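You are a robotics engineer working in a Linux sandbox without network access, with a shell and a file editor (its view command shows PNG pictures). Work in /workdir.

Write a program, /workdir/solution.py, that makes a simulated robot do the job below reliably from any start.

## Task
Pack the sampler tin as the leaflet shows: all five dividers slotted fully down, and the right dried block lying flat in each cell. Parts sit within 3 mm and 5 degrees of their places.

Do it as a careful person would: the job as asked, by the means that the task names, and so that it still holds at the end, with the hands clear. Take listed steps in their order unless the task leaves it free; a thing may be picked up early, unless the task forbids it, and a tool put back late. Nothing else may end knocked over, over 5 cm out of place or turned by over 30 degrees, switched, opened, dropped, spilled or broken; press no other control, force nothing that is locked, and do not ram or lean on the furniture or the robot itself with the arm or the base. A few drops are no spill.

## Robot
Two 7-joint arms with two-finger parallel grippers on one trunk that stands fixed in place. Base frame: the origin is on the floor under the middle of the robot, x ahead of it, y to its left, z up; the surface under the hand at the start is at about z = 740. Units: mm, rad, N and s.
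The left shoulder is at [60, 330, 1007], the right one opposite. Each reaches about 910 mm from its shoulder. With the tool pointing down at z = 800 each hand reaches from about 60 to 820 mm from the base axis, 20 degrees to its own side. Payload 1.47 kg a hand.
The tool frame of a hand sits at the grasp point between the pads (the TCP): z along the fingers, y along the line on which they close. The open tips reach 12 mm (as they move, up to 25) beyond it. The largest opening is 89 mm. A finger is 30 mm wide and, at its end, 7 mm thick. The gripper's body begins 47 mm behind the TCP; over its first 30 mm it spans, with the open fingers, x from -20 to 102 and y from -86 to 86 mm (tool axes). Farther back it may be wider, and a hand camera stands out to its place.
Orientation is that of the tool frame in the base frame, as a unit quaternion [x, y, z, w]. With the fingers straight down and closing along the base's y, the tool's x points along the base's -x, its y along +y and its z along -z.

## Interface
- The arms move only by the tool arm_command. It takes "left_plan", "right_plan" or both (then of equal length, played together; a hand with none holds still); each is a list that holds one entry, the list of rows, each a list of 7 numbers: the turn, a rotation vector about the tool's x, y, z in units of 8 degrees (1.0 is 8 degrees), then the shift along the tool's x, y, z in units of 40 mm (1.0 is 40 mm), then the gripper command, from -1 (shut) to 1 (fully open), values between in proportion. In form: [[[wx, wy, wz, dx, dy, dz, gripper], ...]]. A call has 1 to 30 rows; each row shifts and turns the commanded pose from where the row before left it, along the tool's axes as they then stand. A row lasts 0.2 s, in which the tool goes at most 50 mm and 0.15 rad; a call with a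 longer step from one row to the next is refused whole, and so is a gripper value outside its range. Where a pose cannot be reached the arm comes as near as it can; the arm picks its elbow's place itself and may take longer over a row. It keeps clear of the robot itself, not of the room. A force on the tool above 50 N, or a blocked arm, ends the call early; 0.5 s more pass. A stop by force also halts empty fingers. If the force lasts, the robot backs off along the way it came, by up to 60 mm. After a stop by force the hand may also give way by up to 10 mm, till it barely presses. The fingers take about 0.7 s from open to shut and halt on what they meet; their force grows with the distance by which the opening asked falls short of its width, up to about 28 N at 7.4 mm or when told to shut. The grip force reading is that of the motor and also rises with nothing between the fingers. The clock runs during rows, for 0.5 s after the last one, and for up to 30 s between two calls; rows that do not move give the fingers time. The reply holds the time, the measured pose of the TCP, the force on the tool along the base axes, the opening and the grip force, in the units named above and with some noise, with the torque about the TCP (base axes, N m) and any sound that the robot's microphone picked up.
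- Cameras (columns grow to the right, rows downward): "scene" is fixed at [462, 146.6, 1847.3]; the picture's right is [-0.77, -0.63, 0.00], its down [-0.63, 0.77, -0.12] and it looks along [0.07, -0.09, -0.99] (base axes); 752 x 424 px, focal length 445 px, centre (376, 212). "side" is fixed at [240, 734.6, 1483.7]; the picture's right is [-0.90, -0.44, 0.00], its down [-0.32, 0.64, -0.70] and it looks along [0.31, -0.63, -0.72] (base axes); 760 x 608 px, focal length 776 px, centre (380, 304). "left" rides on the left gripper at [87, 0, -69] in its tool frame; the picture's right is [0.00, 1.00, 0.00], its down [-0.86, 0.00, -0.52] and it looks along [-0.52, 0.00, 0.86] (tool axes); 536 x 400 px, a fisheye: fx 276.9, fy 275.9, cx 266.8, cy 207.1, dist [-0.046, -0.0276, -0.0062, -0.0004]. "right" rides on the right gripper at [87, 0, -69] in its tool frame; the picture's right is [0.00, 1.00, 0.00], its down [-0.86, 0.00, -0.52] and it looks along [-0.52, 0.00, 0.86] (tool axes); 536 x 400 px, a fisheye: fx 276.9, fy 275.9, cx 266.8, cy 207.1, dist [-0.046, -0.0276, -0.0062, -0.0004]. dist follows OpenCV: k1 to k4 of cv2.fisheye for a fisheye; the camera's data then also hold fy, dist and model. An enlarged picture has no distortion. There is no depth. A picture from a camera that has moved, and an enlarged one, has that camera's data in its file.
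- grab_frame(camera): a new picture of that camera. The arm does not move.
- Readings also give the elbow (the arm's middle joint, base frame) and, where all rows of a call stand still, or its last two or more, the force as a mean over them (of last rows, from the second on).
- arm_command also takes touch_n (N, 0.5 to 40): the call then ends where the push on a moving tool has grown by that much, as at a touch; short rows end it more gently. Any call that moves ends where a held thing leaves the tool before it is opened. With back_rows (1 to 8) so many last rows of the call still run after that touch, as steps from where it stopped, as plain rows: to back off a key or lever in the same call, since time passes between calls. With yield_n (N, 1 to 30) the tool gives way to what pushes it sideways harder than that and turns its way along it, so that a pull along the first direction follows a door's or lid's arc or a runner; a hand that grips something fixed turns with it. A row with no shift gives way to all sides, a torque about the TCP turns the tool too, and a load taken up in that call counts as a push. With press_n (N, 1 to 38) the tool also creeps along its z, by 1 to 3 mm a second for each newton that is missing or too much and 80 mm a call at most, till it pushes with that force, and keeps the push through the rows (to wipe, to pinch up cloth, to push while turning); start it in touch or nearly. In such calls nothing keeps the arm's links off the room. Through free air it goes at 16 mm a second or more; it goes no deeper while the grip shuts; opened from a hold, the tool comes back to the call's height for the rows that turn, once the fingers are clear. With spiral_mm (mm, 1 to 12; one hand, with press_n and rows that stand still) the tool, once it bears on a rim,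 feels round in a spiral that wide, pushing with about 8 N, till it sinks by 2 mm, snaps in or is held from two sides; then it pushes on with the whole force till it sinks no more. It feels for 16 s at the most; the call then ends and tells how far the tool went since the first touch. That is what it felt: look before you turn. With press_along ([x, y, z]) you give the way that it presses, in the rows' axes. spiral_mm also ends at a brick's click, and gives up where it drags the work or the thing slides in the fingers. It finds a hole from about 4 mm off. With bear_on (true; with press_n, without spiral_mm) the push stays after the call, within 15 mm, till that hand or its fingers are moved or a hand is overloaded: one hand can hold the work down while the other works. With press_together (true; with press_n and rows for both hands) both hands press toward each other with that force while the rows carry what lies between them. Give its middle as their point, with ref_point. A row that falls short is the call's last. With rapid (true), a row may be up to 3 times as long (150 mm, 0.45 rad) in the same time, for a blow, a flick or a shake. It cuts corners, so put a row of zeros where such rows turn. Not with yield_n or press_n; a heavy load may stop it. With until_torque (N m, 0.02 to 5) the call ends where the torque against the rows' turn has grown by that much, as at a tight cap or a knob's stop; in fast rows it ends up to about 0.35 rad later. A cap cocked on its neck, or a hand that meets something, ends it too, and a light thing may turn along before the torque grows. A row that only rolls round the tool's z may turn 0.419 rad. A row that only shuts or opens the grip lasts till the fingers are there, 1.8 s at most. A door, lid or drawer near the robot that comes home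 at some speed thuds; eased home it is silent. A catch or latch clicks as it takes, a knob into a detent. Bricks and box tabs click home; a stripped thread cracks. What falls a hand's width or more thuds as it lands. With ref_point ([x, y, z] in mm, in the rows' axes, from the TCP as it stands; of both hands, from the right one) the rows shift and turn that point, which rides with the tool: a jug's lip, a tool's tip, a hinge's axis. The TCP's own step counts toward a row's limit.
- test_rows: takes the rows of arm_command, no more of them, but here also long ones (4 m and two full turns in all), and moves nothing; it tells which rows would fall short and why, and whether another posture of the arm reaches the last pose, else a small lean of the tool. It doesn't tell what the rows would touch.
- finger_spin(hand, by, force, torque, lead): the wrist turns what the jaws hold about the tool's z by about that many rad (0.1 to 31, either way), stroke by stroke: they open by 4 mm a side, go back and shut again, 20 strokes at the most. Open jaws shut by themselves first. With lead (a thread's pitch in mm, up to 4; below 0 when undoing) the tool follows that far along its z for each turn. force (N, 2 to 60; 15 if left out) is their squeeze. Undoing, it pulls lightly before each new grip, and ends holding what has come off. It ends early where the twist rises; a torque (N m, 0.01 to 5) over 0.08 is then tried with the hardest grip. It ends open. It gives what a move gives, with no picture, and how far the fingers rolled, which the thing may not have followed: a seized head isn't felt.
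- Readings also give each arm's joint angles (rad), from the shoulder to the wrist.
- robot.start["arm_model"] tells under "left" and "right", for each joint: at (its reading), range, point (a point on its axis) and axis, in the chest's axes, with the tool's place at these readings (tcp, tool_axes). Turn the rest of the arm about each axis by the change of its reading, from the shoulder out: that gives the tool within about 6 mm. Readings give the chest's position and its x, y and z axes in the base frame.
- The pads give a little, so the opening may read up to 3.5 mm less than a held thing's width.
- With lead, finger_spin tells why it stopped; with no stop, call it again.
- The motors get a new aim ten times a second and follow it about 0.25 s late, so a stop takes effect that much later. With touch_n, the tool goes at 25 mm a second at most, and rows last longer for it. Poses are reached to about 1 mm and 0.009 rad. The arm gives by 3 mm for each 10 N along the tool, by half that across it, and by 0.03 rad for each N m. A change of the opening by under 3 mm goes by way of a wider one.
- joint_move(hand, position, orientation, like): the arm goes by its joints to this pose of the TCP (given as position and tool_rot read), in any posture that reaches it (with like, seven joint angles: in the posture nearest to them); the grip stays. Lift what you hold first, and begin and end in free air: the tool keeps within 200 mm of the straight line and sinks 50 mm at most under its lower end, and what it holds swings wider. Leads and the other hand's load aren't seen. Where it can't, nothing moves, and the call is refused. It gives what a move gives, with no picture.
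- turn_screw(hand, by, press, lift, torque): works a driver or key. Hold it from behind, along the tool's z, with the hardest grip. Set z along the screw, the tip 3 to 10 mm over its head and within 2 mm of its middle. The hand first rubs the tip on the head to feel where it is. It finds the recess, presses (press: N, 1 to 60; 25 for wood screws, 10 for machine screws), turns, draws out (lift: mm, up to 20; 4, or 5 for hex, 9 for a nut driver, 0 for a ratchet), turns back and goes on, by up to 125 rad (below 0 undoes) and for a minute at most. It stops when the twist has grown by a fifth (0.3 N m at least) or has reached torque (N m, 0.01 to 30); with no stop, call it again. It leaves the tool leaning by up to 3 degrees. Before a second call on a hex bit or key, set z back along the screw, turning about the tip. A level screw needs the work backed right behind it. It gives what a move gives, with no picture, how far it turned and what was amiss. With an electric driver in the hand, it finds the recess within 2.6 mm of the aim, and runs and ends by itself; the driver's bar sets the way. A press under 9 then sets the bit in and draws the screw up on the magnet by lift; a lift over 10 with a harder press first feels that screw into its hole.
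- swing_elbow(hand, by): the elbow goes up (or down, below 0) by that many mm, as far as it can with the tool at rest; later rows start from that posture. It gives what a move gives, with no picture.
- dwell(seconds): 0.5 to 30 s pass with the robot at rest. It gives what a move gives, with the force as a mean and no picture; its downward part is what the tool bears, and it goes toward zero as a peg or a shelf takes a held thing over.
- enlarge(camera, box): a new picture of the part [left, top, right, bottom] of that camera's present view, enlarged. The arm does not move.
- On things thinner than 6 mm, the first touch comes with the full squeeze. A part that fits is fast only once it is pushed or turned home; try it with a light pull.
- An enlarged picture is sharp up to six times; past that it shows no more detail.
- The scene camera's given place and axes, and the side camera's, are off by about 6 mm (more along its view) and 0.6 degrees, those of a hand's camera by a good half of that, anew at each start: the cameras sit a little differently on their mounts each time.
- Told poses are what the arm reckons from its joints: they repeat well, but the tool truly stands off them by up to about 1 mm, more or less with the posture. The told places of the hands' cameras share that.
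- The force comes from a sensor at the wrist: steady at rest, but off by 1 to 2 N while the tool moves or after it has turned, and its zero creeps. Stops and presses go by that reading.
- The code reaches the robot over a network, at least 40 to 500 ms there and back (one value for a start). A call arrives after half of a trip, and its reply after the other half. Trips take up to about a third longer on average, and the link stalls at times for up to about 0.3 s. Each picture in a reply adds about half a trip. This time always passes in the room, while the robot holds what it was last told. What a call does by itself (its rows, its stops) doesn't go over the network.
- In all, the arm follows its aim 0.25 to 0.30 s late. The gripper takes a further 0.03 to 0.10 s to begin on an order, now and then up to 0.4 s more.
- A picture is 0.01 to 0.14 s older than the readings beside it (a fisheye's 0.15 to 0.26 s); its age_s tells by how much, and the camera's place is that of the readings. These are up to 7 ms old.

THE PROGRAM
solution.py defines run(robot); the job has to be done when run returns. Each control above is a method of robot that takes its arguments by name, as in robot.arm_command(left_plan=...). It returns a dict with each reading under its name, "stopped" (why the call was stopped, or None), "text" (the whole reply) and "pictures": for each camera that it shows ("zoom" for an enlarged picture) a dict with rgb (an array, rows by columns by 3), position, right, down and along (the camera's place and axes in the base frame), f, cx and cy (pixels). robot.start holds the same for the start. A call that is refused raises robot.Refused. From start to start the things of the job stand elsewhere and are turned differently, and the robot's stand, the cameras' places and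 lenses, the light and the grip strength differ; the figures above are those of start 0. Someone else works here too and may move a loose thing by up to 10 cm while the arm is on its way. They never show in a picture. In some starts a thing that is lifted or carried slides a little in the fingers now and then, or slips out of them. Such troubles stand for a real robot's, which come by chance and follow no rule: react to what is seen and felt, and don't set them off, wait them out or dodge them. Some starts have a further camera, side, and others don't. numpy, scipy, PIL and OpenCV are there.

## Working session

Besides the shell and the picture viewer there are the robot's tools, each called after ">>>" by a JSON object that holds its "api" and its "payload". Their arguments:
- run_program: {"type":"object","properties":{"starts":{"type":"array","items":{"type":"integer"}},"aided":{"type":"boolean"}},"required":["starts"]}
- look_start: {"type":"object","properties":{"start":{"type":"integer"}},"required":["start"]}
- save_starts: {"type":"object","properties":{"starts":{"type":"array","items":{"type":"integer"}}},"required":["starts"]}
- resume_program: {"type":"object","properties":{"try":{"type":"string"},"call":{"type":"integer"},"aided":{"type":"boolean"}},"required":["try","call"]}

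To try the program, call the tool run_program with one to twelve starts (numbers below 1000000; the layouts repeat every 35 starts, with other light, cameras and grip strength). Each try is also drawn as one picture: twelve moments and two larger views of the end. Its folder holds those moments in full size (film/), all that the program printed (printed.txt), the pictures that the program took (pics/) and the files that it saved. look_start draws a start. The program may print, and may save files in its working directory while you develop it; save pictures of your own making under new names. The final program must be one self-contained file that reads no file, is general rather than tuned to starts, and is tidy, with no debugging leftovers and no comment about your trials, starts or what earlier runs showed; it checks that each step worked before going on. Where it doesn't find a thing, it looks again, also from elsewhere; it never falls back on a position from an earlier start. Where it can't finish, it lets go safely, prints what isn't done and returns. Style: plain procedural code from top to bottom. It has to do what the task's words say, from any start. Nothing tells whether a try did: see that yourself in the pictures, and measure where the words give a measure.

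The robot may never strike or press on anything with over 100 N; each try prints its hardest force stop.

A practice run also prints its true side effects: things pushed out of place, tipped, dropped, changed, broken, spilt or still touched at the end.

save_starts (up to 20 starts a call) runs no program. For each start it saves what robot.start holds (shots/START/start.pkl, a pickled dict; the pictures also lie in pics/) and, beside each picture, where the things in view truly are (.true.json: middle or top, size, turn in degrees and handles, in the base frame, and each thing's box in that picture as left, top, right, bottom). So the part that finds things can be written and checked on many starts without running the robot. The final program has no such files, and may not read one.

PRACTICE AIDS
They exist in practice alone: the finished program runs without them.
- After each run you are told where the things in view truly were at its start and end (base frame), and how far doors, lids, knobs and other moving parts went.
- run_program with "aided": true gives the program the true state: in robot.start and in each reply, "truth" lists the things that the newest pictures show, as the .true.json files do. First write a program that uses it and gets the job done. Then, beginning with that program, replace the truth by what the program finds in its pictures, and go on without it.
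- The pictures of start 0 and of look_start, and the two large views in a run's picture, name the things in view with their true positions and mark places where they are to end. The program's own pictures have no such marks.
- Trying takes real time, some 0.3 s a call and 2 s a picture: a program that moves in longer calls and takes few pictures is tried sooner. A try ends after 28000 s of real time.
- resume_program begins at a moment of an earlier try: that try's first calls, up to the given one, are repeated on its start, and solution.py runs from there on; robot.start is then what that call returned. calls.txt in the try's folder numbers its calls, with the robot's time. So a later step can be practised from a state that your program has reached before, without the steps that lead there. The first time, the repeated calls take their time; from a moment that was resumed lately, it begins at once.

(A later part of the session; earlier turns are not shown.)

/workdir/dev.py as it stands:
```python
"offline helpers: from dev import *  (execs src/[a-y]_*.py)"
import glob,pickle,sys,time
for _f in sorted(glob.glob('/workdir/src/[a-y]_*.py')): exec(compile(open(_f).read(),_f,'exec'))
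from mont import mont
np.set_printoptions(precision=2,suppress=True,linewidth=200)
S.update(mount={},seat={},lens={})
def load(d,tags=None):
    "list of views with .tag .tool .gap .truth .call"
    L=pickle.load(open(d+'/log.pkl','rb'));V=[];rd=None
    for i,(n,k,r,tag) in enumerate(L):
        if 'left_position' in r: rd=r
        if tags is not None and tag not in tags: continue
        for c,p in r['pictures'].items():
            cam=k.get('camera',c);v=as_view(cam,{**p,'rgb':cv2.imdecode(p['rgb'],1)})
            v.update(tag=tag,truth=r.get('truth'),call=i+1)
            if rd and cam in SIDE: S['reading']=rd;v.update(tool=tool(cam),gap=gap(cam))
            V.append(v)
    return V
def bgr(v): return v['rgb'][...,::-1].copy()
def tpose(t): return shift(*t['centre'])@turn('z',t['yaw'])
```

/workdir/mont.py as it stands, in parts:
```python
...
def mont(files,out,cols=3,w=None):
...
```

>>> {"api": "run_program", "payload": {"starts": [1,9,15,2,17,14], "aided": true}}

```text
start 1: the program ran to its end; ended at 273 s after 248 calls; force stops 0; side effects: none; picture: runs/009_start1/film.png
truly, at the start (base frame, mm): sampler tin middle [657.0, 58.0, 758.0], turned 179.0 degrees; long divider middle [596.0, 336.0, 758.0], turned -85.0 degrees; long divider middle [641.0, 340.0, 758.0], turned -85.0 degrees; short divider middle [686.0, 344.0, 758.0], turned -85.0 degrees; short divider middle [731.0, 348.0, 758.0], turned -85.0 degrees; short divider middle [775.0, 352.0, 758.0], turned -85.0 degrees; dried beef block middle [612.0, -117.0, 771.0], turned -88.0 degrees; dried beef block middle [612.0, -189.0, 771.0], turned -89.0 degrees; dried beef block middle [612.0, -261.0, 771.0], turned -93.0 degrees; dried beef block middle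 [628.0, -383.0, 763.0], turned 93.0 degrees; dried strawberry block middle [686.0, -117.0, 771.0], turned -91.0 degrees; dried strawberry block middle [686.0, -189.0, 771.0], turned -90.0 degrees; dried corn block middle [686.0, -261.0, 771.0], turned -86.0 degrees; dried corn block middle [686.0, -333.0, 771.0], turned -93.0 degrees; dried corn block middle [760.0, -117.0, 771.0], turned -93.0 degrees; dried corn block middle [760.0, -189.0, 771.0], turned -93.0 degrees
truly, at the end (base frame, mm): sampler tin middle [657.0, 58.0, 758.0], turned 179.0 degrees; long divider middle [596.0, 336.0, 758.0], turned -85.0 degrees; long divider middle [641.0, 340.0, 758.0], turned -85.0 degrees; short divider middle [686.0, 344.0, 758.0], turned -85.0 degrees; short divider middle [731.0, 348.0, 758.0], turned -85.0 degrees; short divider middle [775.0, 352.0, 758.0], turned -85.0 degrees; dried beef block middle [612.0, -117.0, 771.0], turned -88.0 degrees; dried beef block middle [612.0, -189.0, 771.0], turned -89.0 degrees; dried beef block middle [612.0, -261.0, 771.0], turned -93.0 degrees; dried beef block middle [628.0, -383.0, 763.0], turned 93.0 degrees; dried strawberry block middle [686.0, -117.0, 771.0], turned -91.0 degrees; dried strawberry block middle [686.0, -189.0, 771.0], turned -90.0 degrees; dried corn block middle [686.0, -261.0, 771.0], turned -86.0 degrees; dried corn block middle [686.0, -333.0, 771.0], turned -93.0 degrees; dried corn block middle [760.0, -117.0, 771.0], turned -93.0 degrees; dried corn block middle [760.0, -189.0, 771.0], turned -93.0 degrees

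start 9: the program ran to its end; ended at 284 s after 248 calls; force stops 0; side effects: none; picture: runs/009_start9/film.png
truly, at the start (base frame, mm): sampler tin middle [668.0, 55.0, 758.0], turned 172.0 degrees; long divider middle [546.0, 285.0, 758.0], turned -90.0 degrees; long divider middle [591.0, 285.0, 758.0], turned -90.0 degrees; short divider middle [636.0, 285.0, 758.0], turned -90.0 degrees; short divider middle [681.0, 285.0, 758.0], turned -90.0 degrees; short divider middle [726.0, 285.0, 758.0], turned -90.0 degrees; dried beef block middle [587.0, -112.0, 759.0], turned 98.0 degrees; dried beef block middle [579.0, -240.0, 771.0], turned -87.0 degrees; dried beef block middle [581.0, -312.0, 771.0], turned -92.0 degrees; dried beef block middle [583.0, -413.0, 771.0], turned 78.0 degrees; dried strawberry block middle [651.0, -166.0, 771.0], turned -90.0 degrees; dried strawberry block middle [653.0, -238.0, 771.0], turned -89.0 degrees; dried corn block middle [655.0, -310.0, 771.0], turned -85.0 degrees; dried corn block middle [657.0, -382.0, 771.0], turned -92.0 degrees; dried corn block middle [725.0, -164.0, 771.0], turned -91.0 degrees; dried corn block middle [727.0, -236.0, 771.0], turned -92.0 degrees
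truly, at the end (base frame, mm): sampler tin middle [668.0, 55.0, 758.0], turned 172.0 degrees; long divider middle [546.0, 285.0, 758.0], turned -90.0 degrees; long divider middle [591.0, 285.0, 758.0], turned -90.0 degrees; short divider middle [636.0, 285.0, 758.0], turned -90.0 degrees; short divider middle [681.0, 285.0, 758.0], turned -90.0 degrees; short divider middle [726.0, 285.0, 758.0], turned -90.0 degrees; dried beef block middle [587.0, -112.0, 759.0], turned 98.0 degrees; dried beef block middle [579.0, -240.0, 771.0], turned -87.0 degrees; dried beef block middle [581.0, -312.0, 771.0], turned -92.0 degrees; dried beef block middle [583.0, -413.0, 771.0], turned 78.0 degrees; dried strawberry block middle [651.0, -166.0, 771.0], turned -90.0 degrees; dried strawberry block middle [653.0, -238.0, 771.0], turned -89.0 degrees; dried corn block middle [655.0, -310.0, 771.0], turned -85.0 degrees; dried corn block middle [657.0, -382.0, 771.0], turned -92.0 degrees; dried corn block middle [725.0, -164.0, 771.0], turned -91.0 degrees; dried corn block middle [727.0, -236.0, 771.0], turned -92.0 degrees

start 15: the program ran to its end; ended at 342 s after 257 calls; force stops 0; side effects: none; picture: runs/009_start15/film.png
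truly, at the start (base frame, mm): sampler tin middle [652.0, 146.0, 758.0], turned 173.0 degrees; long divider middle [548.0, 431.0, 758.0], turned -80.0 degrees; long divider middle [592.0, 439.0, 758.0], turned -80.0 degrees; short divider middle [636.0, 447.0, 758.0], turned -80.0 degrees; short divider middle [681.0, 454.0, 758.0], turned -80.0 degrees; short divider middle [725.0, 462.0, 758.0], turned -80.0 degrees; dried beef block middle [562.0, -17.0, 771.0], turned -88.0 degrees; dried beef block middle [562.0, -89.0, 771.0], turned -89.0 degrees; dried beef block middle [562.0, -161.0, 771.0], turned -93.0 degrees; dried beef block middle [562.0, -233.0, 771.0], turned -88.0 degrees; dried strawberry block middle [643.0, 5.0, 771.0], turned 178.0 degrees; dried strawberry block middle [636.0, -89.0, 771.0], turned -90.0 degrees; dried corn block middle [636.0, -161.0, 771.0], turned -86.0 degrees; dried corn block middle [646.0, -276.0, 767.0], turned 24.0 degrees; dried corn block middle [710.0, -17.0, 771.0], turned -93.0 degrees; dried corn block middle [710.0, -89.0, 771.0], turned -93.0 degrees
truly, at the end (base frame, mm): sampler tin middle [652.0, 146.0, 758.0], turned 173.0 degrees; long divider middle [548.0, 431.0, 758.0], turned -80.0 degrees; long divider middle [592.0, 439.0, 758.0], turned -80.0 degrees; short divider middle [636.0, 447.0, 758.0], turned -80.0 degrees; short divider middle [681.0, 454.0, 758.0], turned -80.0 degrees; short divider middle [725.0, 462.0, 758.0], turned -80.0 degrees; dried beef block middle [562.0, -17.0, 771.0], turned -88.0 degrees; dried beef block middle [562.0, -89.0, 771.0], turned -89.0 degrees; dried beef block middle [562.0, -161.0, 771.0], turned -93.0 degrees; dried beef block middle [562.0, -233.0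, 771.0], turned -88.0 degrees; dried strawberry block middle [643.0, 5.0, 771.0], turned 178.0 degrees; dried strawberry block middle [636.0, -89.0, 771.0], turned -90.0 degrees; dried corn block middle [636.0, -161.0, 771.0], turned -86.0 degrees; dried corn block middle [646.0, -276.0, 767.0], turned 24.0 degrees; dried corn block middle [710.0, -17.0, 771.0], turned -93.0 degrees; dried corn block middle [710.0, -89.0, 771.0], turned -93.0 degrees

start 2: the program ran to its end; ended at 298 s after 248 calls; force stops 0; side effects: none; picture: runs/009_start2/film.png
truly, at the start (base frame, mm): sampler tin middle [605.0, -22.0, 758.0], turned -88.0 degrees; long divider middle [550.0, 232.0, 758.0], turned -89.0 degrees; long divider middle [594.0, 233.0, 758.0], turned -89.0 degrees; short divider middle [639.0, 235.0, 758.0], turned -89.0 degrees; short divider middle [684.0, 236.0, 758.0], turned -89.0 degrees; short divider middle [729.0, 237.0, 758.0], turned -89.0 degrees; dried beef block middle [554.0, -172.0, 763.0], turned 97.0 degrees; dried beef block middle [559.0, -296.0, 771.0], turned -81.0 degrees; dried beef block middle [568.0, -367.0, 771.0], turned -86.0 degrees; dried beef block middle [579.0, -470.0, 771.0], turned -107.0 degrees; dried strawberry block middle [623.0, -215.0, 771.0], turned -84.0 degrees; dried strawberry block middle [632.0, -287.0, 771.0], turned -83.0 degrees; dried corn block middle [641.0, -358.0, 771.0], turned -79.0 degrees; dried corn block middle [651.0, -429.0, 771.0], turned -86.0 degrees; dried corn block middle [696.0, -206.0, 771.0], turned -85.0 degrees; dried corn block middle [706.0, -277.0, 771.0], turned -86.0 degrees
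truly, at the end (base frame, mm): sampler tin middle [605.0, -22.0, 758.0], turned -88.0 degrees; long divider middle [550.0, 232.0, 758.0], turned -89.0 degrees; long divider middle [594.0, 233.0, 758.0], turned -89.0 degrees; short divider middle [639.0, 235.0, 758.0], turned -89.0 degrees; short divider middle [684.0, 236.0, 758.0], turned -89.0 degrees; short divider middle [729.0, 237.0, 758.0], turned -89.0 degrees; dried beef block middle [554.0, -172.0, 763.0], turned 97.0 degrees; dried beef block middle [559.0, -296.0, 771.0], turned -81.0 degrees; dried beef block middle [568.0, -367.0, 771.0], turned -86.0 degrees; dried beef block middle [579.0, -470.0, 771.0], turned -107.0 degrees; dried strawberry block middle [623.0, -215.0, 771.0], turned -84.0 degrees; dried strawberry block middle [632.0, -287.0, 771.0], turned -83.0 degrees; dried corn block middle [641.0, -358.0, 771.0], turned -79.0 degrees; dried corn block middle [651.0, -429.0, 771.0], turned -86.0 degrees; dried corn block middle [696.0, -206.0, 771.0], turned -85.0 degrees; dried corn block middle [706.0, -277.0, 771.0], turned -86.0 degrees

start 17: the program ran to its end; ended at 270 s after 248 calls; force stops 0; side effects: none; picture: runs/009_start17/film.png
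truly, at the start (base frame, mm): sampler tin middle [661.0, 19.0, 758.0], turned -22.0 degrees; long divider middle [597.0, 293.0, 758.0], turned -89.0 degrees; long divider middle [642.0, 294.0, 758.0], turned -89.0 degrees; short divider middle [687.0, 294.0, 758.0], turned -89.0 degrees; short divider middle [732.0, 295.0, 758.0], turned -89.0 degrees; short divider middle [777.0, 295.0, 758.0], turned -89.0 degrees; dried beef block middle [573.0, -172.0, 771.0], turned -83.0 degrees; dried beef block middle [580.0, -244.0, 771.0], turned -84.0 degrees; dried beef block middle [586.0, -316.0, 771.0], turned -88.0 degrees; dried beef block middle [606.0, -438.0, 764.0], turned 39.0 degrees; dried strawberry block middle [645.0, -141.0, 771.0], turned 73.0 degrees; dried strawberry block middle [653.0, -237.0, 771.0], turned -85.0 degrees; dried corn block middle [660.0, -309.0, 771.0], turned -81.0 degrees; dried corn block middle [666.0, -381.0, 771.0], turned -88.0 degrees; dried corn block middle [721.0, -159.0, 771.0], turned -87.0 degrees; dried corn block middle [727.0, -231.0, 771.0], turned -88.0 degrees
truly, at the end (base frame, mm): sampler tin middle [661.0, 19.0, 758.0], turned -22.0 degrees; long divider middle [597.0, 293.0, 758.0], turned -89.0 degrees; long divider middle [642.0, 294.0, 758.0], turned -89.0 degrees; short divider middle [687.0, 294.0, 758.0], turned -89.0 degrees; short divider middle [732.0, 295.0, 758.0], turned -89.0 degrees; short divider middle [777.0, 295.0, 758.0], turned -89.0 degrees; dried beef block middle [573.0, -172.0, 771.0], turned -83.0 degrees; dried beef block middle [580.0, -244.0, 771.0], turned -84.0 degrees; dried beef block middle [586.0, -316.0, 771.0], turned -88.0 degrees; dried beef block middle [606.0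, -438.0, 764.0], turned 39.0 degrees; dried strawberry block middle [645.0, -141.0, 771.0], turned 73.0 degrees; dried strawberry block middle [653.0, -237.0, 771.0], turned -85.0 degrees; dried corn block middle [660.0, -309.0, 771.0], turned -81.0 degrees; dried corn block middle [666.0, -381.0, 771.0], turned -88.0 degrees; dried corn block middle [721.0, -159.0, 771.0], turned -87.0 degrees; dried corn block middle [727.0, -231.0, 771.0], turned -88.0 degrees

start 14: the program ran to its end; ended at 289 s after 248 calls; force stops 0; side effects: none; picture: runs/009_start14/film.png
truly, at the start (base frame, mm): sampler tin middle [616.0, 110.0, 758.0], turned -2.0 degrees; long divider middle [531.0, 425.0, 758.0], turned -60.0 degrees; long divider middle [570.0, 448.0, 758.0], turned -60.0 degrees; short divider middle [609.0, 471.0, 758.0], turned -60.0 degrees; short divider middle [648.0, 493.0, 758.0], turned -60.0 degrees; short divider middle [687.0, 516.0, 758.0], turned -60.0 degrees; dried beef block middle [562.0, -17.0, 771.0], turned -88.0 degrees; dried beef block middle [562.0, -89.0, 771.0], turned -89.0 degrees; dried beef block middle [562.0, -161.0, 771.0], turned -93.0 degrees; dried beef block middle [562.0, -233.0, 771.0], turned -88.0 degrees; dried strawberry block middle [636.0, -17.0, 771.0], turned -91.0 degrees; dried strawberry block middle [636.0, -89.0, 771.0], turned -90.0 degrees; dried corn block middle [636.0, -161.0, 771.0], turned -86.0 degrees; dried corn block middle [636.0, -233.0, 771.0], turned -93.0 degrees; dried corn block middle [710.0, -17.0, 771.0], turned -93.0 degrees; dried corn block middle [710.0, -89.0, 771.0], turned -93.0 degrees
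truly, at the end (base frame, mm): sampler tin middle [616.0, 110.0, 758.0], turned -2.0 degrees; long divider middle [531.0, 425.0, 758.0], turned -60.0 degrees; long divider middle [570.0, 448.0, 758.0], turned -60.0 degrees; short divider middle [609.0, 471.0, 758.0], turned -60.0 degrees; short divider middle [648.0, 493.0, 758.0], turned -60.0 degrees; short divider middle [687.0, 516.0, 758.0], turned -60.0 degrees; dried beef block middle [562.0, -17.0, 771.0], turned -88.0 degrees; dried beef block middle [562.0, -89.0, 771.0], turned -89.0 degrees; dried beef block middle [562.0, -161.0, 771.0], turned -93.0 degrees; dried beef block middle [562.0, -233.0, 771.0], turned -88.0 degrees; dried strawberry block middle [636.0, -17.0, 771.0], turned -91.0 degrees; dried strawberry block middle [636.0, -89.0, 771.0], turned -90.0 degrees; dried corn block middle [636.0, -161.0, 771.0], turned -86.0 degrees; dried corn block middle [636.0, -233.0, 771.0], turned -93.0 degrees; dried corn block middle [710.0, -17.0, 771.0], turned -93.0 degrees; dried corn block middle [710.0, -89.0, 771.0], turned -93.0 degrees
```

```bash
cd /workdir; grep -c '!!' runs/009*/log.txt; python3 ba.py runs/009*
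```

```text
runs/009_start1/log.txt:0
runs/009_start14/log.txt:0
runs/009_start15/log.txt:0
runs/009_start17/log.txt:0
runs/009_start2/log.txt:0
runs/009_start9/log.txt:0
runs/009_start1 left 27 113 [ 0.26 -0.03 -1.27  0.02 -0.13 -0.2 ] med 0.42 [ 86.72  -0.04 -68.87 -24.39 -24.4   87.67]
runs/009_start1 right 27 131 [-1.01  3.95  7.54  0.03 -0.09  0.16] med 0.36 [ 86.67  -0.02 -68.47 -24.41 -24.43  87.66]
runs/009_start14 left 27 107 [ 1.61 -2.16 -1.09  0.1   0.07  0.1 ] med 0.45 [ 86.79   0.01 -68.8  -24.35 -24.43  87.64]
runs/009_start14 right 27 122 [ 1.53 -1.61 -1.29 -0.19  0.12 -0.33] med 0.34 [ 86.61  -0.05 -68.38 -24.37 -24.41  87.63]
runs/009_start15 left 27 144 [-4.53  0.34 -3.39 -0.13 -0.15  0.06] med 0.41 [ 86.53  -0.09 -69.04 -24.41 -24.4   87.54]
runs/009_start15 right 27 130 [-3.57  2.48  3.15 -0.   -0.19 -0.07] med 0.34 [ 86.5    0.03 -68.5  -24.4  -24.4   87.55]
runs/009_start17 left 27 119 [ 2.03 -2.63  2.34  0.38  0.05 -0.05] med 0.6 [ 86.82   0.03 -68.81 -24.43 -24.4   87.52]
runs/009_start17 right 27 126 [-0.47 -2.24  3.08 -0.04  0.02  0.04] med 0.44 [ 86.58  -0.12 -68.39 -24.44 -24.41  87.52]
runs/009_start2 left 27 131 [-0.31  3.53 -2.6   0.2  -0.07 -0.11] med 0.55 [ 86.58   0.12 -68.87 -24.44 -24.39  87.51]
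runs/009_start2 right 27 150 [ 0.62  1.18  3.42  0.12 -0.25  0.33] med 0.54 [ 86.69  -0.04 -68.29 -24.45 -24.39  87.51]
runs/009_start9 left 27 172 [ 1.39 -1.4  -4.8  -0.21 -0.46 -0.22] med 0.55 [ 86.67  -0.18 -68.83 -24.42 -24.39  87.57]
runs/009_start9 right 27 137 [-0.1  -1.99  3.34  0.3  -0.02 -0.26] med 0.53 [ 86.51   0.03 -68.36 -24.41 -24.39  87.56]
```

```bash
cd /workdir && ls && cat src/a_core.py
```

```text
an1.py
ba.pkl
ba.py
dev.py
lib0.py
lib1.py
mont.py
pics
runs
shots
solution.py
src
start0
tr.py
v
"""Pack the sampler tin: two long dividers, three short ones, then twelve dried blocks.

Lengths are in mm and angles in degrees. A pose is a 4 x 4 matrix in the base frame.
"""
import itertools

import cv2
import numpy as np
from numpy.linalg import inv, norm
from scipy import ndimage
from scipy.optimize import least_squares, minimize
from scipy.spatial.transform import Rotation

TABLE = 740.0
SIDE = {"left": 1, "right": -1}
OTHER = {"left": "right", "right": "left"}
WIDE = 89.0

S = {}


class Trouble(Exception):
    """A step did not work."""


# ---------------------------------------------------------------- poses

def shift(x=0.0, y=0.0, z=0.0):
    T = np.eye(4)
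    T[:3, 3] = x, y, z
    return T


def twist(v):
    """The pose of a shift v[:3] and a rotation vector v[3:]."""
    T = shift(*v[:3])
    T[:3, :3] = cv2.Rodrigues(np.radians(np.array(v[3:], float)))[0]
    return T


def untwist(T):
    return np.r_[T[:3, 3], Rotation.from_matrix(T[:3, :3]).as_rotvec(degrees=True)]


def turn(axis, angle):
    return twist(np.eye(6)[3 + "xyz".index(axis)] * angle)


def apply(T, points):
    return np.asarray(points, float) @ T[:3, :3].T + T[:3, 3]


def unit(v):
    return v / np.maximum(norm(v, axis=-1, keepdims=True), 1e-9)


def heading(v):
    return np.degrees(np.arctan2(v[1], v[0]))


def angle_between(a, b):
    return np.degrees(np.arctan2(norm(np.cross(a, b)), np.dot(a, b)))


def tilt_of(T):
    """How far a part's z axis is from upright, either way up."""
    return np.degrees(np.arccos(min(1.0, abs(T[2, 2]))))


def pointing_down(place, yaw, lean=0.0):
    """A tool pose with the camera on the side yaw, the fingers leaning toward that side."""
    return shift(*place) @ turn("z", yaw) @ turn("x", 180) @ turn("y", lean)


# ---------------------------------------------------------------- the arms

def shoulder(hand):
    return np.array([60.0, 330.0 * SIDE[hand], 1007.0])


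def posture(hand, T):
    """With the elbow up: shoulder-to-wrist distance, forearm twist, wrist bend and wrist roll."""
    upper, fore, z = 297.7, 351.2, T[:3, 2]
    flange = T[:3, 3] - 247 * z - shoulder(hand)
    forearm = flange * [1, 1, 0]
    for _ in range(6):
        out = unit(forearm - (forearm @ z) * z)
        wrist = flange - 76 * out
        span, level = norm(wrist), unit(wrist * [1, 1, 0])
        inner = np.arccos(np.clip((fore ** 2 + span ** 2 - upper ** 2) / (2 * fore * span), -1, 1))
        pitch = np.arcsin(wrist[2] / span) - inner - 0.2225
        forearm = level * np.cos(pitch) + [0, 0, np.sin(pitch)]
    under = level * np.sin(pitch) - [0, 0, np.cos(pitch)]
    roll = np.degrees(np.arctan2(out @ T[:3, 1], out @ T[:3, 0]))
    return span, angle_between(under, z - (z @ forearm) * forearm), angle_between(forearm, z), roll


def strain(hand, T):
    """How awkward a tool pose is for the arm: 0 is easy, infinity is out of reach."""
    span, wrung, bend, roll = posture(hand, T)
    if not 230 < span < 642 or wrung > 95 or not 17 < bend < 150 or abs(roll) > 142:
        return np.inf
    excess = np.array([(span - 610) / 25, (wrung - 50) / 40, (30 - bend) / 10, (abs(roll) - 95) / 40])
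    return np.sum(np.maximum(excess, 0) ** 2)


def tool(hand):
    T = shift(*S["reading"][hand + "_position"])
    T[:3, :3] = Rotation.from_quat(S["reading"][hand + "_tool_rot"]).as_matrix()
    return T


def gap(hand):
    return S["reading"][hand + "_finger_gap"]


def lean_and_yaw(hand, T, roll):
    """Split an orientation into a lean and a yaw that counts the wrist's full turns."""
    z = T[:3, 2]
    lean = unit(np.cross([0, 0, -1.0], z)) * angle_between([0, 0, -1.0], z)
    yaw = heading(twist([0, 0, 0, *-lean])[:3, :3] @ T[:3, 0])
    near = heading(T[:3, 3] - 247 * z - shoulder(hand)) + roll
    return np.r_[T[:3, 3], lean, near + (yaw - near + 180) % 360 - 180]


def rows_through(hand, poses, step):
    """Rows that lead from the commanded pose through these poses, never past the wrist's stop."""
    last = S["aim"][hand]
    a = lean_and_yaw(hand, last, SIDE[hand] * np.degrees(S["reading"][hand + "_joint angles"][6]))
    rows = []
    for T in poses:
        b = lean_and_yaw(hand, T, posture(hand, T)[3])
        count = int(np.ceil(max(norm((b - a)[:3]) / step, (norm((b - a)[3:6]) + abs(b - a)[6]) / 8.3, 1e-3)))
        for v in np.linspace(a, b, count + 1)[1:]:
            here = twist(v[:6]) @ pointing_down([0, 0, 0], v[6])
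            change = untwist(inv(last) @ here)
            rows.append([*change[3:] / 8, *change[:3] / 40, S["opening"][hand] / (WIDE / 2) - 1])
            last = here
        a = b
    return np.array(rows).tolist()


def move(hand, *poses, opening=None, step=45.0, **options):
    """Go through the poses. Returns why the arm stopped early, or None."""
    if opening is not None:
        S["opening"][hand] = float(np.clip(opening, 0, WIDE))
    poses = poses or [S["aim"][hand]]
    rows = rows_through(hand, poses, step)
    for first in range(0, len(rows), 30):
        S["reading"] = S["robot"].arm_command(**{hand + "_plan": [rows[first:first + 30]]}, **options)
        why = S["reading"]["stopped"] or next((key for key in S["reading"] if "out of reach" in key), None)
        if why:
            S["aim"][hand] = tool(hand)
            return why
    S["aim"][hand] = poses[-1]
    return None


def rest_pose(hand):
    return pointing_down([400, 350 * SIDE[hand], 990], 0)


def straighten(hand):
    """Go to the rest pose by the joints, which gives the arm its plain elbow-up posture."""
    T = rest_pose(hand)
    S["reading"] = S["robot"].joint_move(hand=hand, position=T[:3, 3].tolist(),
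                                         orientation=Rotation.from_matrix(T[:3, :3]).as_quat().tolist(),
                                         like=[0, -0.35, 0, 2.35, 0, 1.15, 0])
    S["aim"][hand] = tool(hand)


# ---------------------------------------------------------------- the cameras

def as_view(camera, picture):
    T = shift(*picture["position"])
    T[:3, :3] = np.c_[picture["right"], picture["down"], picture["along"]]
    return {**picture, "camera": camera, "pose": T @ S["mount"].get(camera, np.eye(4))}


def project(view, points):
    """Pixel places of points."""
    x, y, z = np.moveaxis(apply(inv(view["pose"]), points), -1, 0)
    if "dist" in view:
        r = np.hypot(x, y) + 1e-9
        theta = np.minimum(np.arctan2(r, z), 1.25)
        scale = theta * np.polyval([*view["dist"][::-1], 1], theta ** 2) / r
    else:
        scale = 1 / np.maximum(z, 1e-3)
    return np.stack([view["cx"] + view["f"] * x * scale, view["cy"] + view.get("fy", view["f"]) * y * scale], -1)


def rays(view, pixels):
    """Unit directions of pixels in the base frame."""
    flat = (np.asarray(pixels, float) - [view["cx"], view["cy"]]) / [view["f"], view.get("fy", view["f"])]
    if "dist" in view:
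        theta = np.linspace(0, 1.25, 500)
        r = norm(flat, axis=-1, keepdims=True) + 1e-9
        flat *= np.tan(np.interp(r, theta * np.polyval([*view["dist"][::-1], 1], theta ** 2), theta)) / r
    return unit(np.concatenate([flat, np.ones_like(flat[..., :1])], -1)) @ view["pose"][:3, :3].T


def settle():
    """Let the arms come to rest, since a picture is a little older than its readings."""
    if S["settled"] is not S["reading"]:
        S["settled"] = S["reading"] = S["robot"].dwell(seconds=0.6)


def look(camera):
    settle()
    return as_view(camera, S["robot"].grab_frame(camera=camera)["pictures"][camera])


def camera_at(hand, T):
    """The hand's camera, without a picture, as it stands when the tool is at T."""
    return {**S["lens"][hand], "pose": T @ S["seat"][hand] @ S["mount"].get(hand, np.eye(4))}


def zoom(hand, points):
    """An enlarged picture from the hand's camera that takes in these points."""
    settle()
    lens = camera_at(hand, tool(hand))
    pixels = project(lens, points)
    size = np.array(lens["rgb"].shape[1::-1])
    low = np.clip(pixels.min(0), 0, size - 30)
    high = np.clip(pixels.max(0), low + 30, size)
    return as_view(hand, S["robot"].enlarge(camera=hand, box=np.r_[low, high].tolist())["pictures"]["zoom"])


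def vantage(hand, eye, target):
    """A tool pose that has the camera at or near eye and the target well in its picture."""
    eye, best = np.array(eye, float), (np.inf, None)
    for _ in range(20):
        outward = heading(eye - shoulder(hand))
        for yaw, lean in itertools.product(range(-120, 121, 30), range(0, 61, 6)):
            T = pointing_down([0, 0, 0], outward + yaw, lean)
            T[:3, 3] = eye - apply(T, S["seat"][hand][:3, 3])
            off = angle_between(T[:3, :3] @ [-0.42, 0, 0.91], target - eye)
            if off < 40 and T[2, 3] > TABLE + 85:
                cost = strain(hand, T) + (off / 15) ** 2 + angle_between(T[:3, 1], S["aim"][hand][:3, 1]) / 150
                best = min(best, (cost, T), key=lambda pair: pair[0])
        if best[0] < 6:
            return best[1]
        eye -= 15 * unit((eye - rest_pose(hand)[:3, 3]) * [1, 1, 0])
    raise Trouble("no view of a place")


def begin(robot):
    S.clear()
    S.update(robot=robot, reading=robot.start, settled=None, aim={}, opening={}, mount={}, lens={}, seat={})
    for hand in SIDE:
        S["aim"][hand], S["opening"][hand] = tool(hand), WIDE
        S["lens"][hand] = look(hand)
        S["seat"][hand] = inv(tool(hand)) @ S["lens"][hand]["pose"]
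```

```bash
cd /workdir && cat src/z_dev.py src/collect.py dev.py mont.py ba.py
```

```text
class _Rec:
    def __init__(s, robot): s.robot = robot; s.start = robot.start; s.Refused = robot.Refused; s.log = []; s.tag = ''
    def __getattr__(s, n):
        def f(**k):
            r = getattr(s.robot, n)(**k)
            e = dict(r)
            e['pictures'] = {c: {**p, 'rgb': cv2.imencode('.png', p['rgb'])[1]} for c, p in r.get('pictures', {}).items()}
            s.log.append((n, k, e, s.tag))
            if 'truth' in r: s.truth = r['truth']
            if r.get('stopped') and 'as was asked' not in r['stopped']: print('   !!', len(s.log), r['stopped'][:90])
            for key in r:
                if 'out of reach' in key: print('   !!', len(s.log), key[:25], r[key])
            return r
        return f


_run = run
def run(robot):
    import contextlib, pickle
    robot = _Rec(robot)
    with open('log.txt', 'w', buffering=1) as f, contextlib.redirect_stdout(f):
        try: _run(robot)
        finally: pickle.dump(robot.log, open('log.pkl', 'wb'))

def corners(size): return np.array(list(itertools.product((-.5,.5),repeat=3)))*size
def eye(hand,cam,yaw=None,leans=(15,20,25,10,30,5,0,35,40)):
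    "tool pose with the camera at cam"
    best=None
    for lean in leans:
        T=pointing_down([0,0,0],heading(np.array(cam)-shoulder(hand)) if yaw is None else yaw,lean)
        T[:3,3]=cam-apply(T,[87,0,-69])
        c=strain(hand,T)+abs(lean-leans[0])/30
        if best is None or c<best[0]: best=(c,T)
    if best[0]==np.inf: print('no eye',hand,cam)
    return best[1]
def run(robot):
    np.set_printoptions(precision=2,suppress=True)
    begin(robot)
    for h in SIDE:
        straighten(h);print(S['reading']['t'],S['reading'][h+'_joint angles'],posture(h,tool(h)))
        move(h,pointing_down([500,330*SIDE[h],830],0,10))
        robot.tag='fingers';look(h)
        for s in (-1,1): zoom(h,apply(tool(h),corners([36,16,44])+[0,48*s,-8]))
        move(h,opening=0);robot.tag='shut';zoom(h,apply(tool(h),corners([36,30,44])+[0,0,4]));move(h,rest_pose(h),opening=89)
    robot.tag='scene';look('scene');T=robot.truth
    tin=T[0];P=shift(*tin['centre'])@turn('z',tin['yaw'])
    for h,ys in (('left',(380,260,140,20)),('right',(-380,-280,-180,-80))):
        for k,y in enumerate(ys):
            move(h,eye(h,np.array([(680,580)[k%2],y,1080]),None,(25,20,30,35)));robot.tag='survey';look(h)
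            print(S['reading'][h+'_joint angles'],np.array(posture(h,tool(h))))
        for d in ([0,0,200],[25,25,150],[-25,-25,150]):
            move(h,vantage(h,P[:3,3]+d,P[:3,3]));robot.tag='tin';look(h)
            if d[0]==0: zoom(h,apply(P,corners([215,165,26])))
        if h=='left':
            for t in (T[1],T[5]):
                D=shift(*t['centre'])@turn('z',t['yaw'])
                for d in (-40,40):
                    move(h,vantage(h,apply(D,[0,d,160]),D[:3,3]));robot.tag='div';look(h)
        else:
            B=[t for t in T if 'block' in t['name']];a,b,c=[np.array(B[k]['centre']) for k in (1,2,9)]
            B=[np.array(t['centre']) for k,t in enumerate(B) if t['tilt']>3 or k in (0,3,4,8)]+[c+unit(b-a)*175]
            for b in B:
                for ang in (0,120,240):
                    move(h,vantage(h,b+apply(turn('z',ang),[38,0,185]),b));robot.tag='block'
                    zoom(h,b+corners([95,95,0])@camera_at(h,tool(h))['pose'][:3,:3].T)
        if BA:
            mid=np.array([640,0 if h=='left' else -150,770.]);az=heading(mid-shoulder(h))
            for yaw in (-120,-60,0,60,120):
              for lean in ((0,0),(20,0),(0,20),(0,-20)):
                X=shift(*(mid+[0,0,150]))@turn('z',az)@shift(-70)@turn('y',-lean[0])@turn('x',lean[1])@pointing_down([0,0,0],yaw)
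                if strain(h,X)<9: move(h,X);robot.tag='ba';look(h)
        move(h,rest_pose(h));print(S['reading'][h+'_joint angles'])
"offline helpers: from dev import *  (execs src/[a-y]_*.py)"
import glob,pickle,sys,time
for _f in sorted(glob.glob('/workdir/src/[a-y]_*.py')): exec(compile(open(_f).read(),_f,'exec'))
from mont import mont
np.set_printoptions(precision=2,suppress=True,linewidth=200)
S.update(mount={},seat={},lens={})
def load(d,tags=None):
    "list of views with .tag .tool .gap .truth .call"
    L=pickle.load(open(d+'/log.pkl','rb'));V=[];rd=None
    for i,(n,k,r,tag) in enumerate(L):
        if 'left_position' in r: rd=r
        if tags is not None and tag not in tags: continue
        for c,p in r['pictures'].items():
            cam=k.get('camera',c);v=as_view(cam,{**p,'rgb':cv2.imdecode(p['rgb'],1)})
            v.update(tag=tag,truth=r.get('truth'),call=i+1)
            if rd and cam in SIDE: S['reading']=rd;v.update(tool=tool(cam),gap=gap(cam))
            V.append(v)
    return V
def bgr(v): return v['rgb'][...,::-1].copy()
def tpose(t): return shift(*t['centre'])@turn('z',t['yaw'])
import sys,cv2,numpy as np,glob
def mont(files,out,cols=3,w=None):
    im=[cv2.imread(f) if isinstance(f,str) else f for f in files]
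    if w: im=[cv2.resize(i,(w,int(i.shape[0]*w/i.shape[1])),interpolation=cv2.INTER_AREA) for i in im]
    H=max(i.shape[0] for i in im);W=max(i.shape[1] for i in im)
    rows=(len(im)+cols-1)//cols;o=np.zeros((rows*H,cols*W,3),np.uint8)
    for k,i in enumerate(im):
        o[k//cols*H:k//cols*H+i.shape[0],k%cols*W:k%cols*W+i.shape[1]]=i
        if isinstance(files[k],str): cv2.putText(o,files[k].split('/')[-1][:-4],(k%cols*W+3,k//cols*H+14),0,.5,(0,255,255),1)
    cv2.imwrite(out,o)
if __name__=='__main__':
    mont(sys.argv[3:],'v/a.png',int(sys.argv[1]),int(sys.argv[2]) or None)
from dev import *
def ba(d,h):
    S['mount']={}
    V=[v for v in load(d,('ba','survey','tin')) if v['camera']==h and 'dist' in v]
    X,Y=np.meshgrid(np.arange(450,950,.8),np.arange(-450,450,.8),indexing='ij');G=np.dstack([X,Y,np.full_like(X,775)])
    sift=cv2.SIFT_create(1500,contrastThreshold=.025);F=[]
    for v in V:
        uv=project(v,G).astype('f4')-PIX;o=cv2.remap(cv2.cvtColor(v['rgb'],cv2.COLOR_RGB2GRAY),uv[...,0],uv[...,1],cv2.INTER_CUBIC)
        m=((uv[...,1]<245)&(uv[...,1]>8)&(np.hypot(uv[...,0]-267,uv[...,1]-207)<245)).astype('u1')
        k,ds=sift.detectAndCompute(o,m);P=np.array([[450+.8*(p.pt[1]-.25),-450+.8*(p.pt[0]-.25),775] for p in k])
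        F.append((P,ds,unit(apply(inv(v['pose']),P)) if len(P) else None))
    M=[]
    for i,j in itertools.combinations(range(len(V)),2):
        if min(len(F[i][0]),len(F[j][0]))<5: continue
        m=[a for a,b in cv2.BFMatcher().knnMatch(F[i][1],F[j][1],k=2) if a.distance<.7*b.distance and norm(F[i][0][a.queryIdx]-F[j][0][a.trainIdx])<40]
        if len(m)>8: m=m[::len(m)//40+1];M.append((i,j,F[i][2][[a.queryIdx for a in m]],F[j][2][[a.trainIdx for a in m]]))
    def res(x):
        T=[v['pose']@twist(x) for v in V]
        return np.concatenate([unit(np.cross(a@T[i][:3,:3].T,b@T[j][:3,:3].T))@(T[i][:3,3]-T[j][:3,3]) for i,j,a,b in M])
    x=least_squares(res,np.zeros(6),loss='cauchy',f_scale=2).x
    s=least_squares(res,x,loss='cauchy',f_scale=.3)
    seat=np.mean([untwist(inv(v['tool'])@v['pose']) for v in V],0)
    print(d,h,len(V),len(M),s.x,'med',np.median(abs(s.fun)).round(2),seat)
    return s.x
PIX=.5
if __name__=='__main__':
    import os
    B=pickle.load(open('ba.pkl','rb')) if os.path.exists('ba.pkl') else {}
    for d in sys.argv[1:]:
        for h in SIDE: B[int(d.split('start')[1]),h]=ba(d,h)
    pickle.dump(B,open('ba.pkl','wb'))
```

```bash
cd /workdir && cat runs/007_start35/solution.py | tail -90; python -c "
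from dev import *
print(pickle.load(open('ba.pkl','rb')))
V=load('runs/009_start1',('fingers','shut'))
print([(v['camera'],v['tag'],v['rgb'].shape,round(v['f'])) for v in V])
mont([bgr(v) for v in V],'v/a.png',4,450)
"
```

```text
def project(c,P):
    d=np.atleast_2d(P)-c['position'];x,y,z=d@c['right'],d@c['down'],d@c['along']
    if 'dist' in c:
        r=np.hypot(x,y)+1e-9;th=np.arctan2(r,z);k=c['dist']
        td=th*(1+k[0]*th**2+k[1]*th**4+k[2]*th**6+k[3]*th**8)
        return np.c_[c['cx']+c['f']*td*x/r,c['cy']+c['fy']*td*y/r]
    return np.c_[c['cx']+c['f']*x/z,c['cy']+c['f']*y/z]
def zoom(cam,c,P,times):
    u,v=project(c,np.array(P,float))[0];H,W=c['rgb'].shape[:2]
    a=W/2/times;b=a if 'dist' in c else H/2/times
    box=[max(0,u-a),max(0,v-b),min(W,u+a),min(H,v+b)]
    r=S['robot'].enlarge(camera=cam,box=box);S['n']+=1;S['truth']=r.get('truth')
    return r['pictures']['zoom']
def near(name,p,T=None):
    T=[t for t in (T or S['r']['truth']) if name in t['name']]
    return min(T,key=lambda t:np.linalg.norm(np.array(t['centre'])-p))
def inhand(h,name,tag):
    p,R=pose(h);t=near(name,p);print('    ',tag,name,R.T@(np.array(t['centre'])-p),t['centre'],t['yaw'],t['tilt'])
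    return t
def best(h,p,yaw,n):
    return min((yaw+k*360/n for k in range(n)),key=lambda y:abs(split(h,np.array(p),down(y))[2]-180))
class Rec:
    def __init__(s,robot): s.robot=robot;s.start=robot.start;s.Refused=robot.Refused;s.log=[]
    def __getattr__(s,n):
        def f(**k):
            r=getattr(s.robot,n)(**k);s.log.append((n,k,{a:b for a,b in r.items() if a!='pictures'}));return r
        return f
def run(robot):
    import contextlib
    robot=Rec(robot)
    with open('log.txt','w') as f, contextlib.redirect_stdout(f):
        try: run2(robot)
        finally: pickle.dump(robot.log,open('log.pkl','wb'))
def run2(robot):
    S['r']=robot.start;S['robot']=robot
    h='left'
    move('right',[350,-450,1000],down(180))
    move('left',[400,450,1000],down(180))
    grab('scene')
    for name,off in (('long',25),('long',-25),('short',50),('short',0),('short',-50)):
        tin=near('tin',0)
        ds=[t for t in S['r']['truth'] if name in t['name'] and np.linalg.norm(np.array(t['centre'])-tin['centre'])>120 and t['tilt']<10]
        if not ds: continue
        d=ds[0];c=np.array(d['centre']);y=best(h,c,d['yaw'],2)
        move(h,[*c[:2],850],down(y),gap=30)
        d2=near(name,c)
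        if d2['centre']!=d['centre']: print('MOVED',d,d2)
        move(h,[*c[:2],782],step=20,touch_n=8,tag='at '+name)
        move(h,gap=0,tag='shut');inhand(h,name,'gripped')
        move(h,[*c[:2],830],step=15);inhand(h,name,'lifted')
        if 0:
            move(h,[450,150,850],down(180));move('right',[450,-50,850],down(-90,55));cam=grab('right');zoom('right',cam,[450,150,830],2.2);zoom('right',cam,[450+(90 if off==25 else 50),150,830],6)
            move('right',[350,-450,1000],down(180));grab('scene')
        for it in range(2):
            tin=near('tin',0);Rt=rot('z',tin['yaw'])
            g=np.array(tin['centre'])+Rt@([0,off,0] if name=='long' else [off,0,0]);y=best(h,g,tin['yaw']+(0 if name=='long' else 90),2)
            move(h,[*g[:2],830 if it==0 else 812],down(y));inhand(h,name,'above')
        if 0:
            cam=grab('left');p,R=pose(h);zoom('left',cam,p+R@[90 if off==25 else 70,0,30],4);grab('scene')
        r=move(h,[*g[:2],781],step=3,touch_n=8,tag='insert');inhand(h,name,'in')
        if pose(h)[0][2]>785:
            r=move(h,still=5,press_n=10,spiral_mm=3,tag='spiral');S['aim'][h]=pose(h)
        move(h,gap=20);move(h,pose(h)[0]+[0,0,60]);print('   RESULT',g,near(name,g),near('tin',0))
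    move('left',[400,450,1000],down(180));h='right'
    pat=['RYGB','YBBY','BGYR']
    for k,name in (('B','beef'),('Y','corn'),('R','straw')):
      for i in range(3):
        for j in range(4):
          if pat[i][j]!=k: continue
          tin=near('tin',0);Rt=rot('z',tin['yaw'])
          g=np.array(tin['centre'])+Rt@[50*j-75,50-50*i,0]
          ds=[t for t in S['r']['truth'] if name in t['name'] and np.linalg.norm(np.array(t['centre'])-tin['centre'])>120 and t['tilt']<10]
          if not ds: continue
          d=ds[0];c=np.array(d['centre']);y=best(h,c,d['yaw'],4);y2=best(h,g,tin['yaw'],4)
          for lean in (0,10,20,30,40):
              if max(stretch(h,c+[0,0,80],down(y,lean)),stretch(h,g+[0,0,80],down(y2,lean)))<635: break
          else: print('unreachable');continue
          R=down(y,lean);R2=down(y2,lean);low=15*np.sin(np.radians(lean))
          dep=10+low*.5
          p=c+[0,0,16-dep+low]-23.6*R[:,2]
          move(h,p+[0,0,60],R,gap=62)
          d2=near(name,c)
          if d2['centre']!=d['centre']: print('MOVED',d,d2)
          move(h,p,step=20);move(h,gap=48);move(h,gap=39.5,tag=f'shut lean {lean}');inhand(h,name,'gripped')
          move(h,p+[0,0,55],step=20);inhand(h,name,'lifted')
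          q=np.array([*g[:2],782.5+low])-23.6*R2[:,2]
          move(h,q+[0,0,50],R2);inhand(h,name,'above')
          move(h,q+[0,0,25],step=15)
          move(h,q,step=5,touch_n=5,tag='lower');inhand(h,name,'low')
          move(h,gap=48);move(h,q+[0,0,50]);t=near(name,g);print('   RESULT',Rt.T@(np.array(t['centre'])-g),(t['yaw']-tin['yaw']+45)%90-45,t['tilt'])
{(1, 'left'): array([ 0.26, -0.03, -1.27,  0.02, -0.13, -0.2 ]), (1, 'right'): array([-1.01,  3.95,  7.54,  0.03, -0.09,  0.16]), (14, 'left'): array([ 1.61, -2.16, -1.09,  0.1 ,  0.07,  0.1 ]), (14, 'right'): array([ 1.53, -1.61, -1.29, -0.19,  0.12, -0.33]), (15, 'left'): array([-4.53,  0.34, -3.39, -0.13, -0.15,  0.06]), (15, 'right'): array([-3.57,  2.48,  3.15, -0.  , -0.19, -0.07]), (17, 'left'): array([ 2.03, -2.63,  2.34,  0.38,  0.05, -0.05]), (17, 'right'): array([-0.47, -2.24,  3.08, -0.04,  0.02,  0.04]), (2, 'left'): array([-0.31,  3.53, -2.6 ,  0.2 , -0.07, -0.11]), (2, 'right'): array([ 0.62,  1.18,  3.42,  0.12, -0.25,  0.33]), (9, 'left'): array([ 1.39, -1.4 , -4.8 , -0.21, -0.46, -0.22]), (9, 'right'): array([-0.1 , -1.99,  3.34,  0.3 , -0.02, -0.26])}
[('left', 'fingers', (400, 536, 3), 277), ('left', 'fingers', (536, 536, 3), 647), ('left', 'fingers', (536, 536, 3), 646), ('left', 'shut', (536, 536, 3), 938), ('right', 'fingers', (400, 536, 3), 277), ('right', 'fingers', (536, 536, 3), 649), ('right', 'fingers', (536, 536, 3), 645), ('right', 'shut', (536, 536, 3), 938)]
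```

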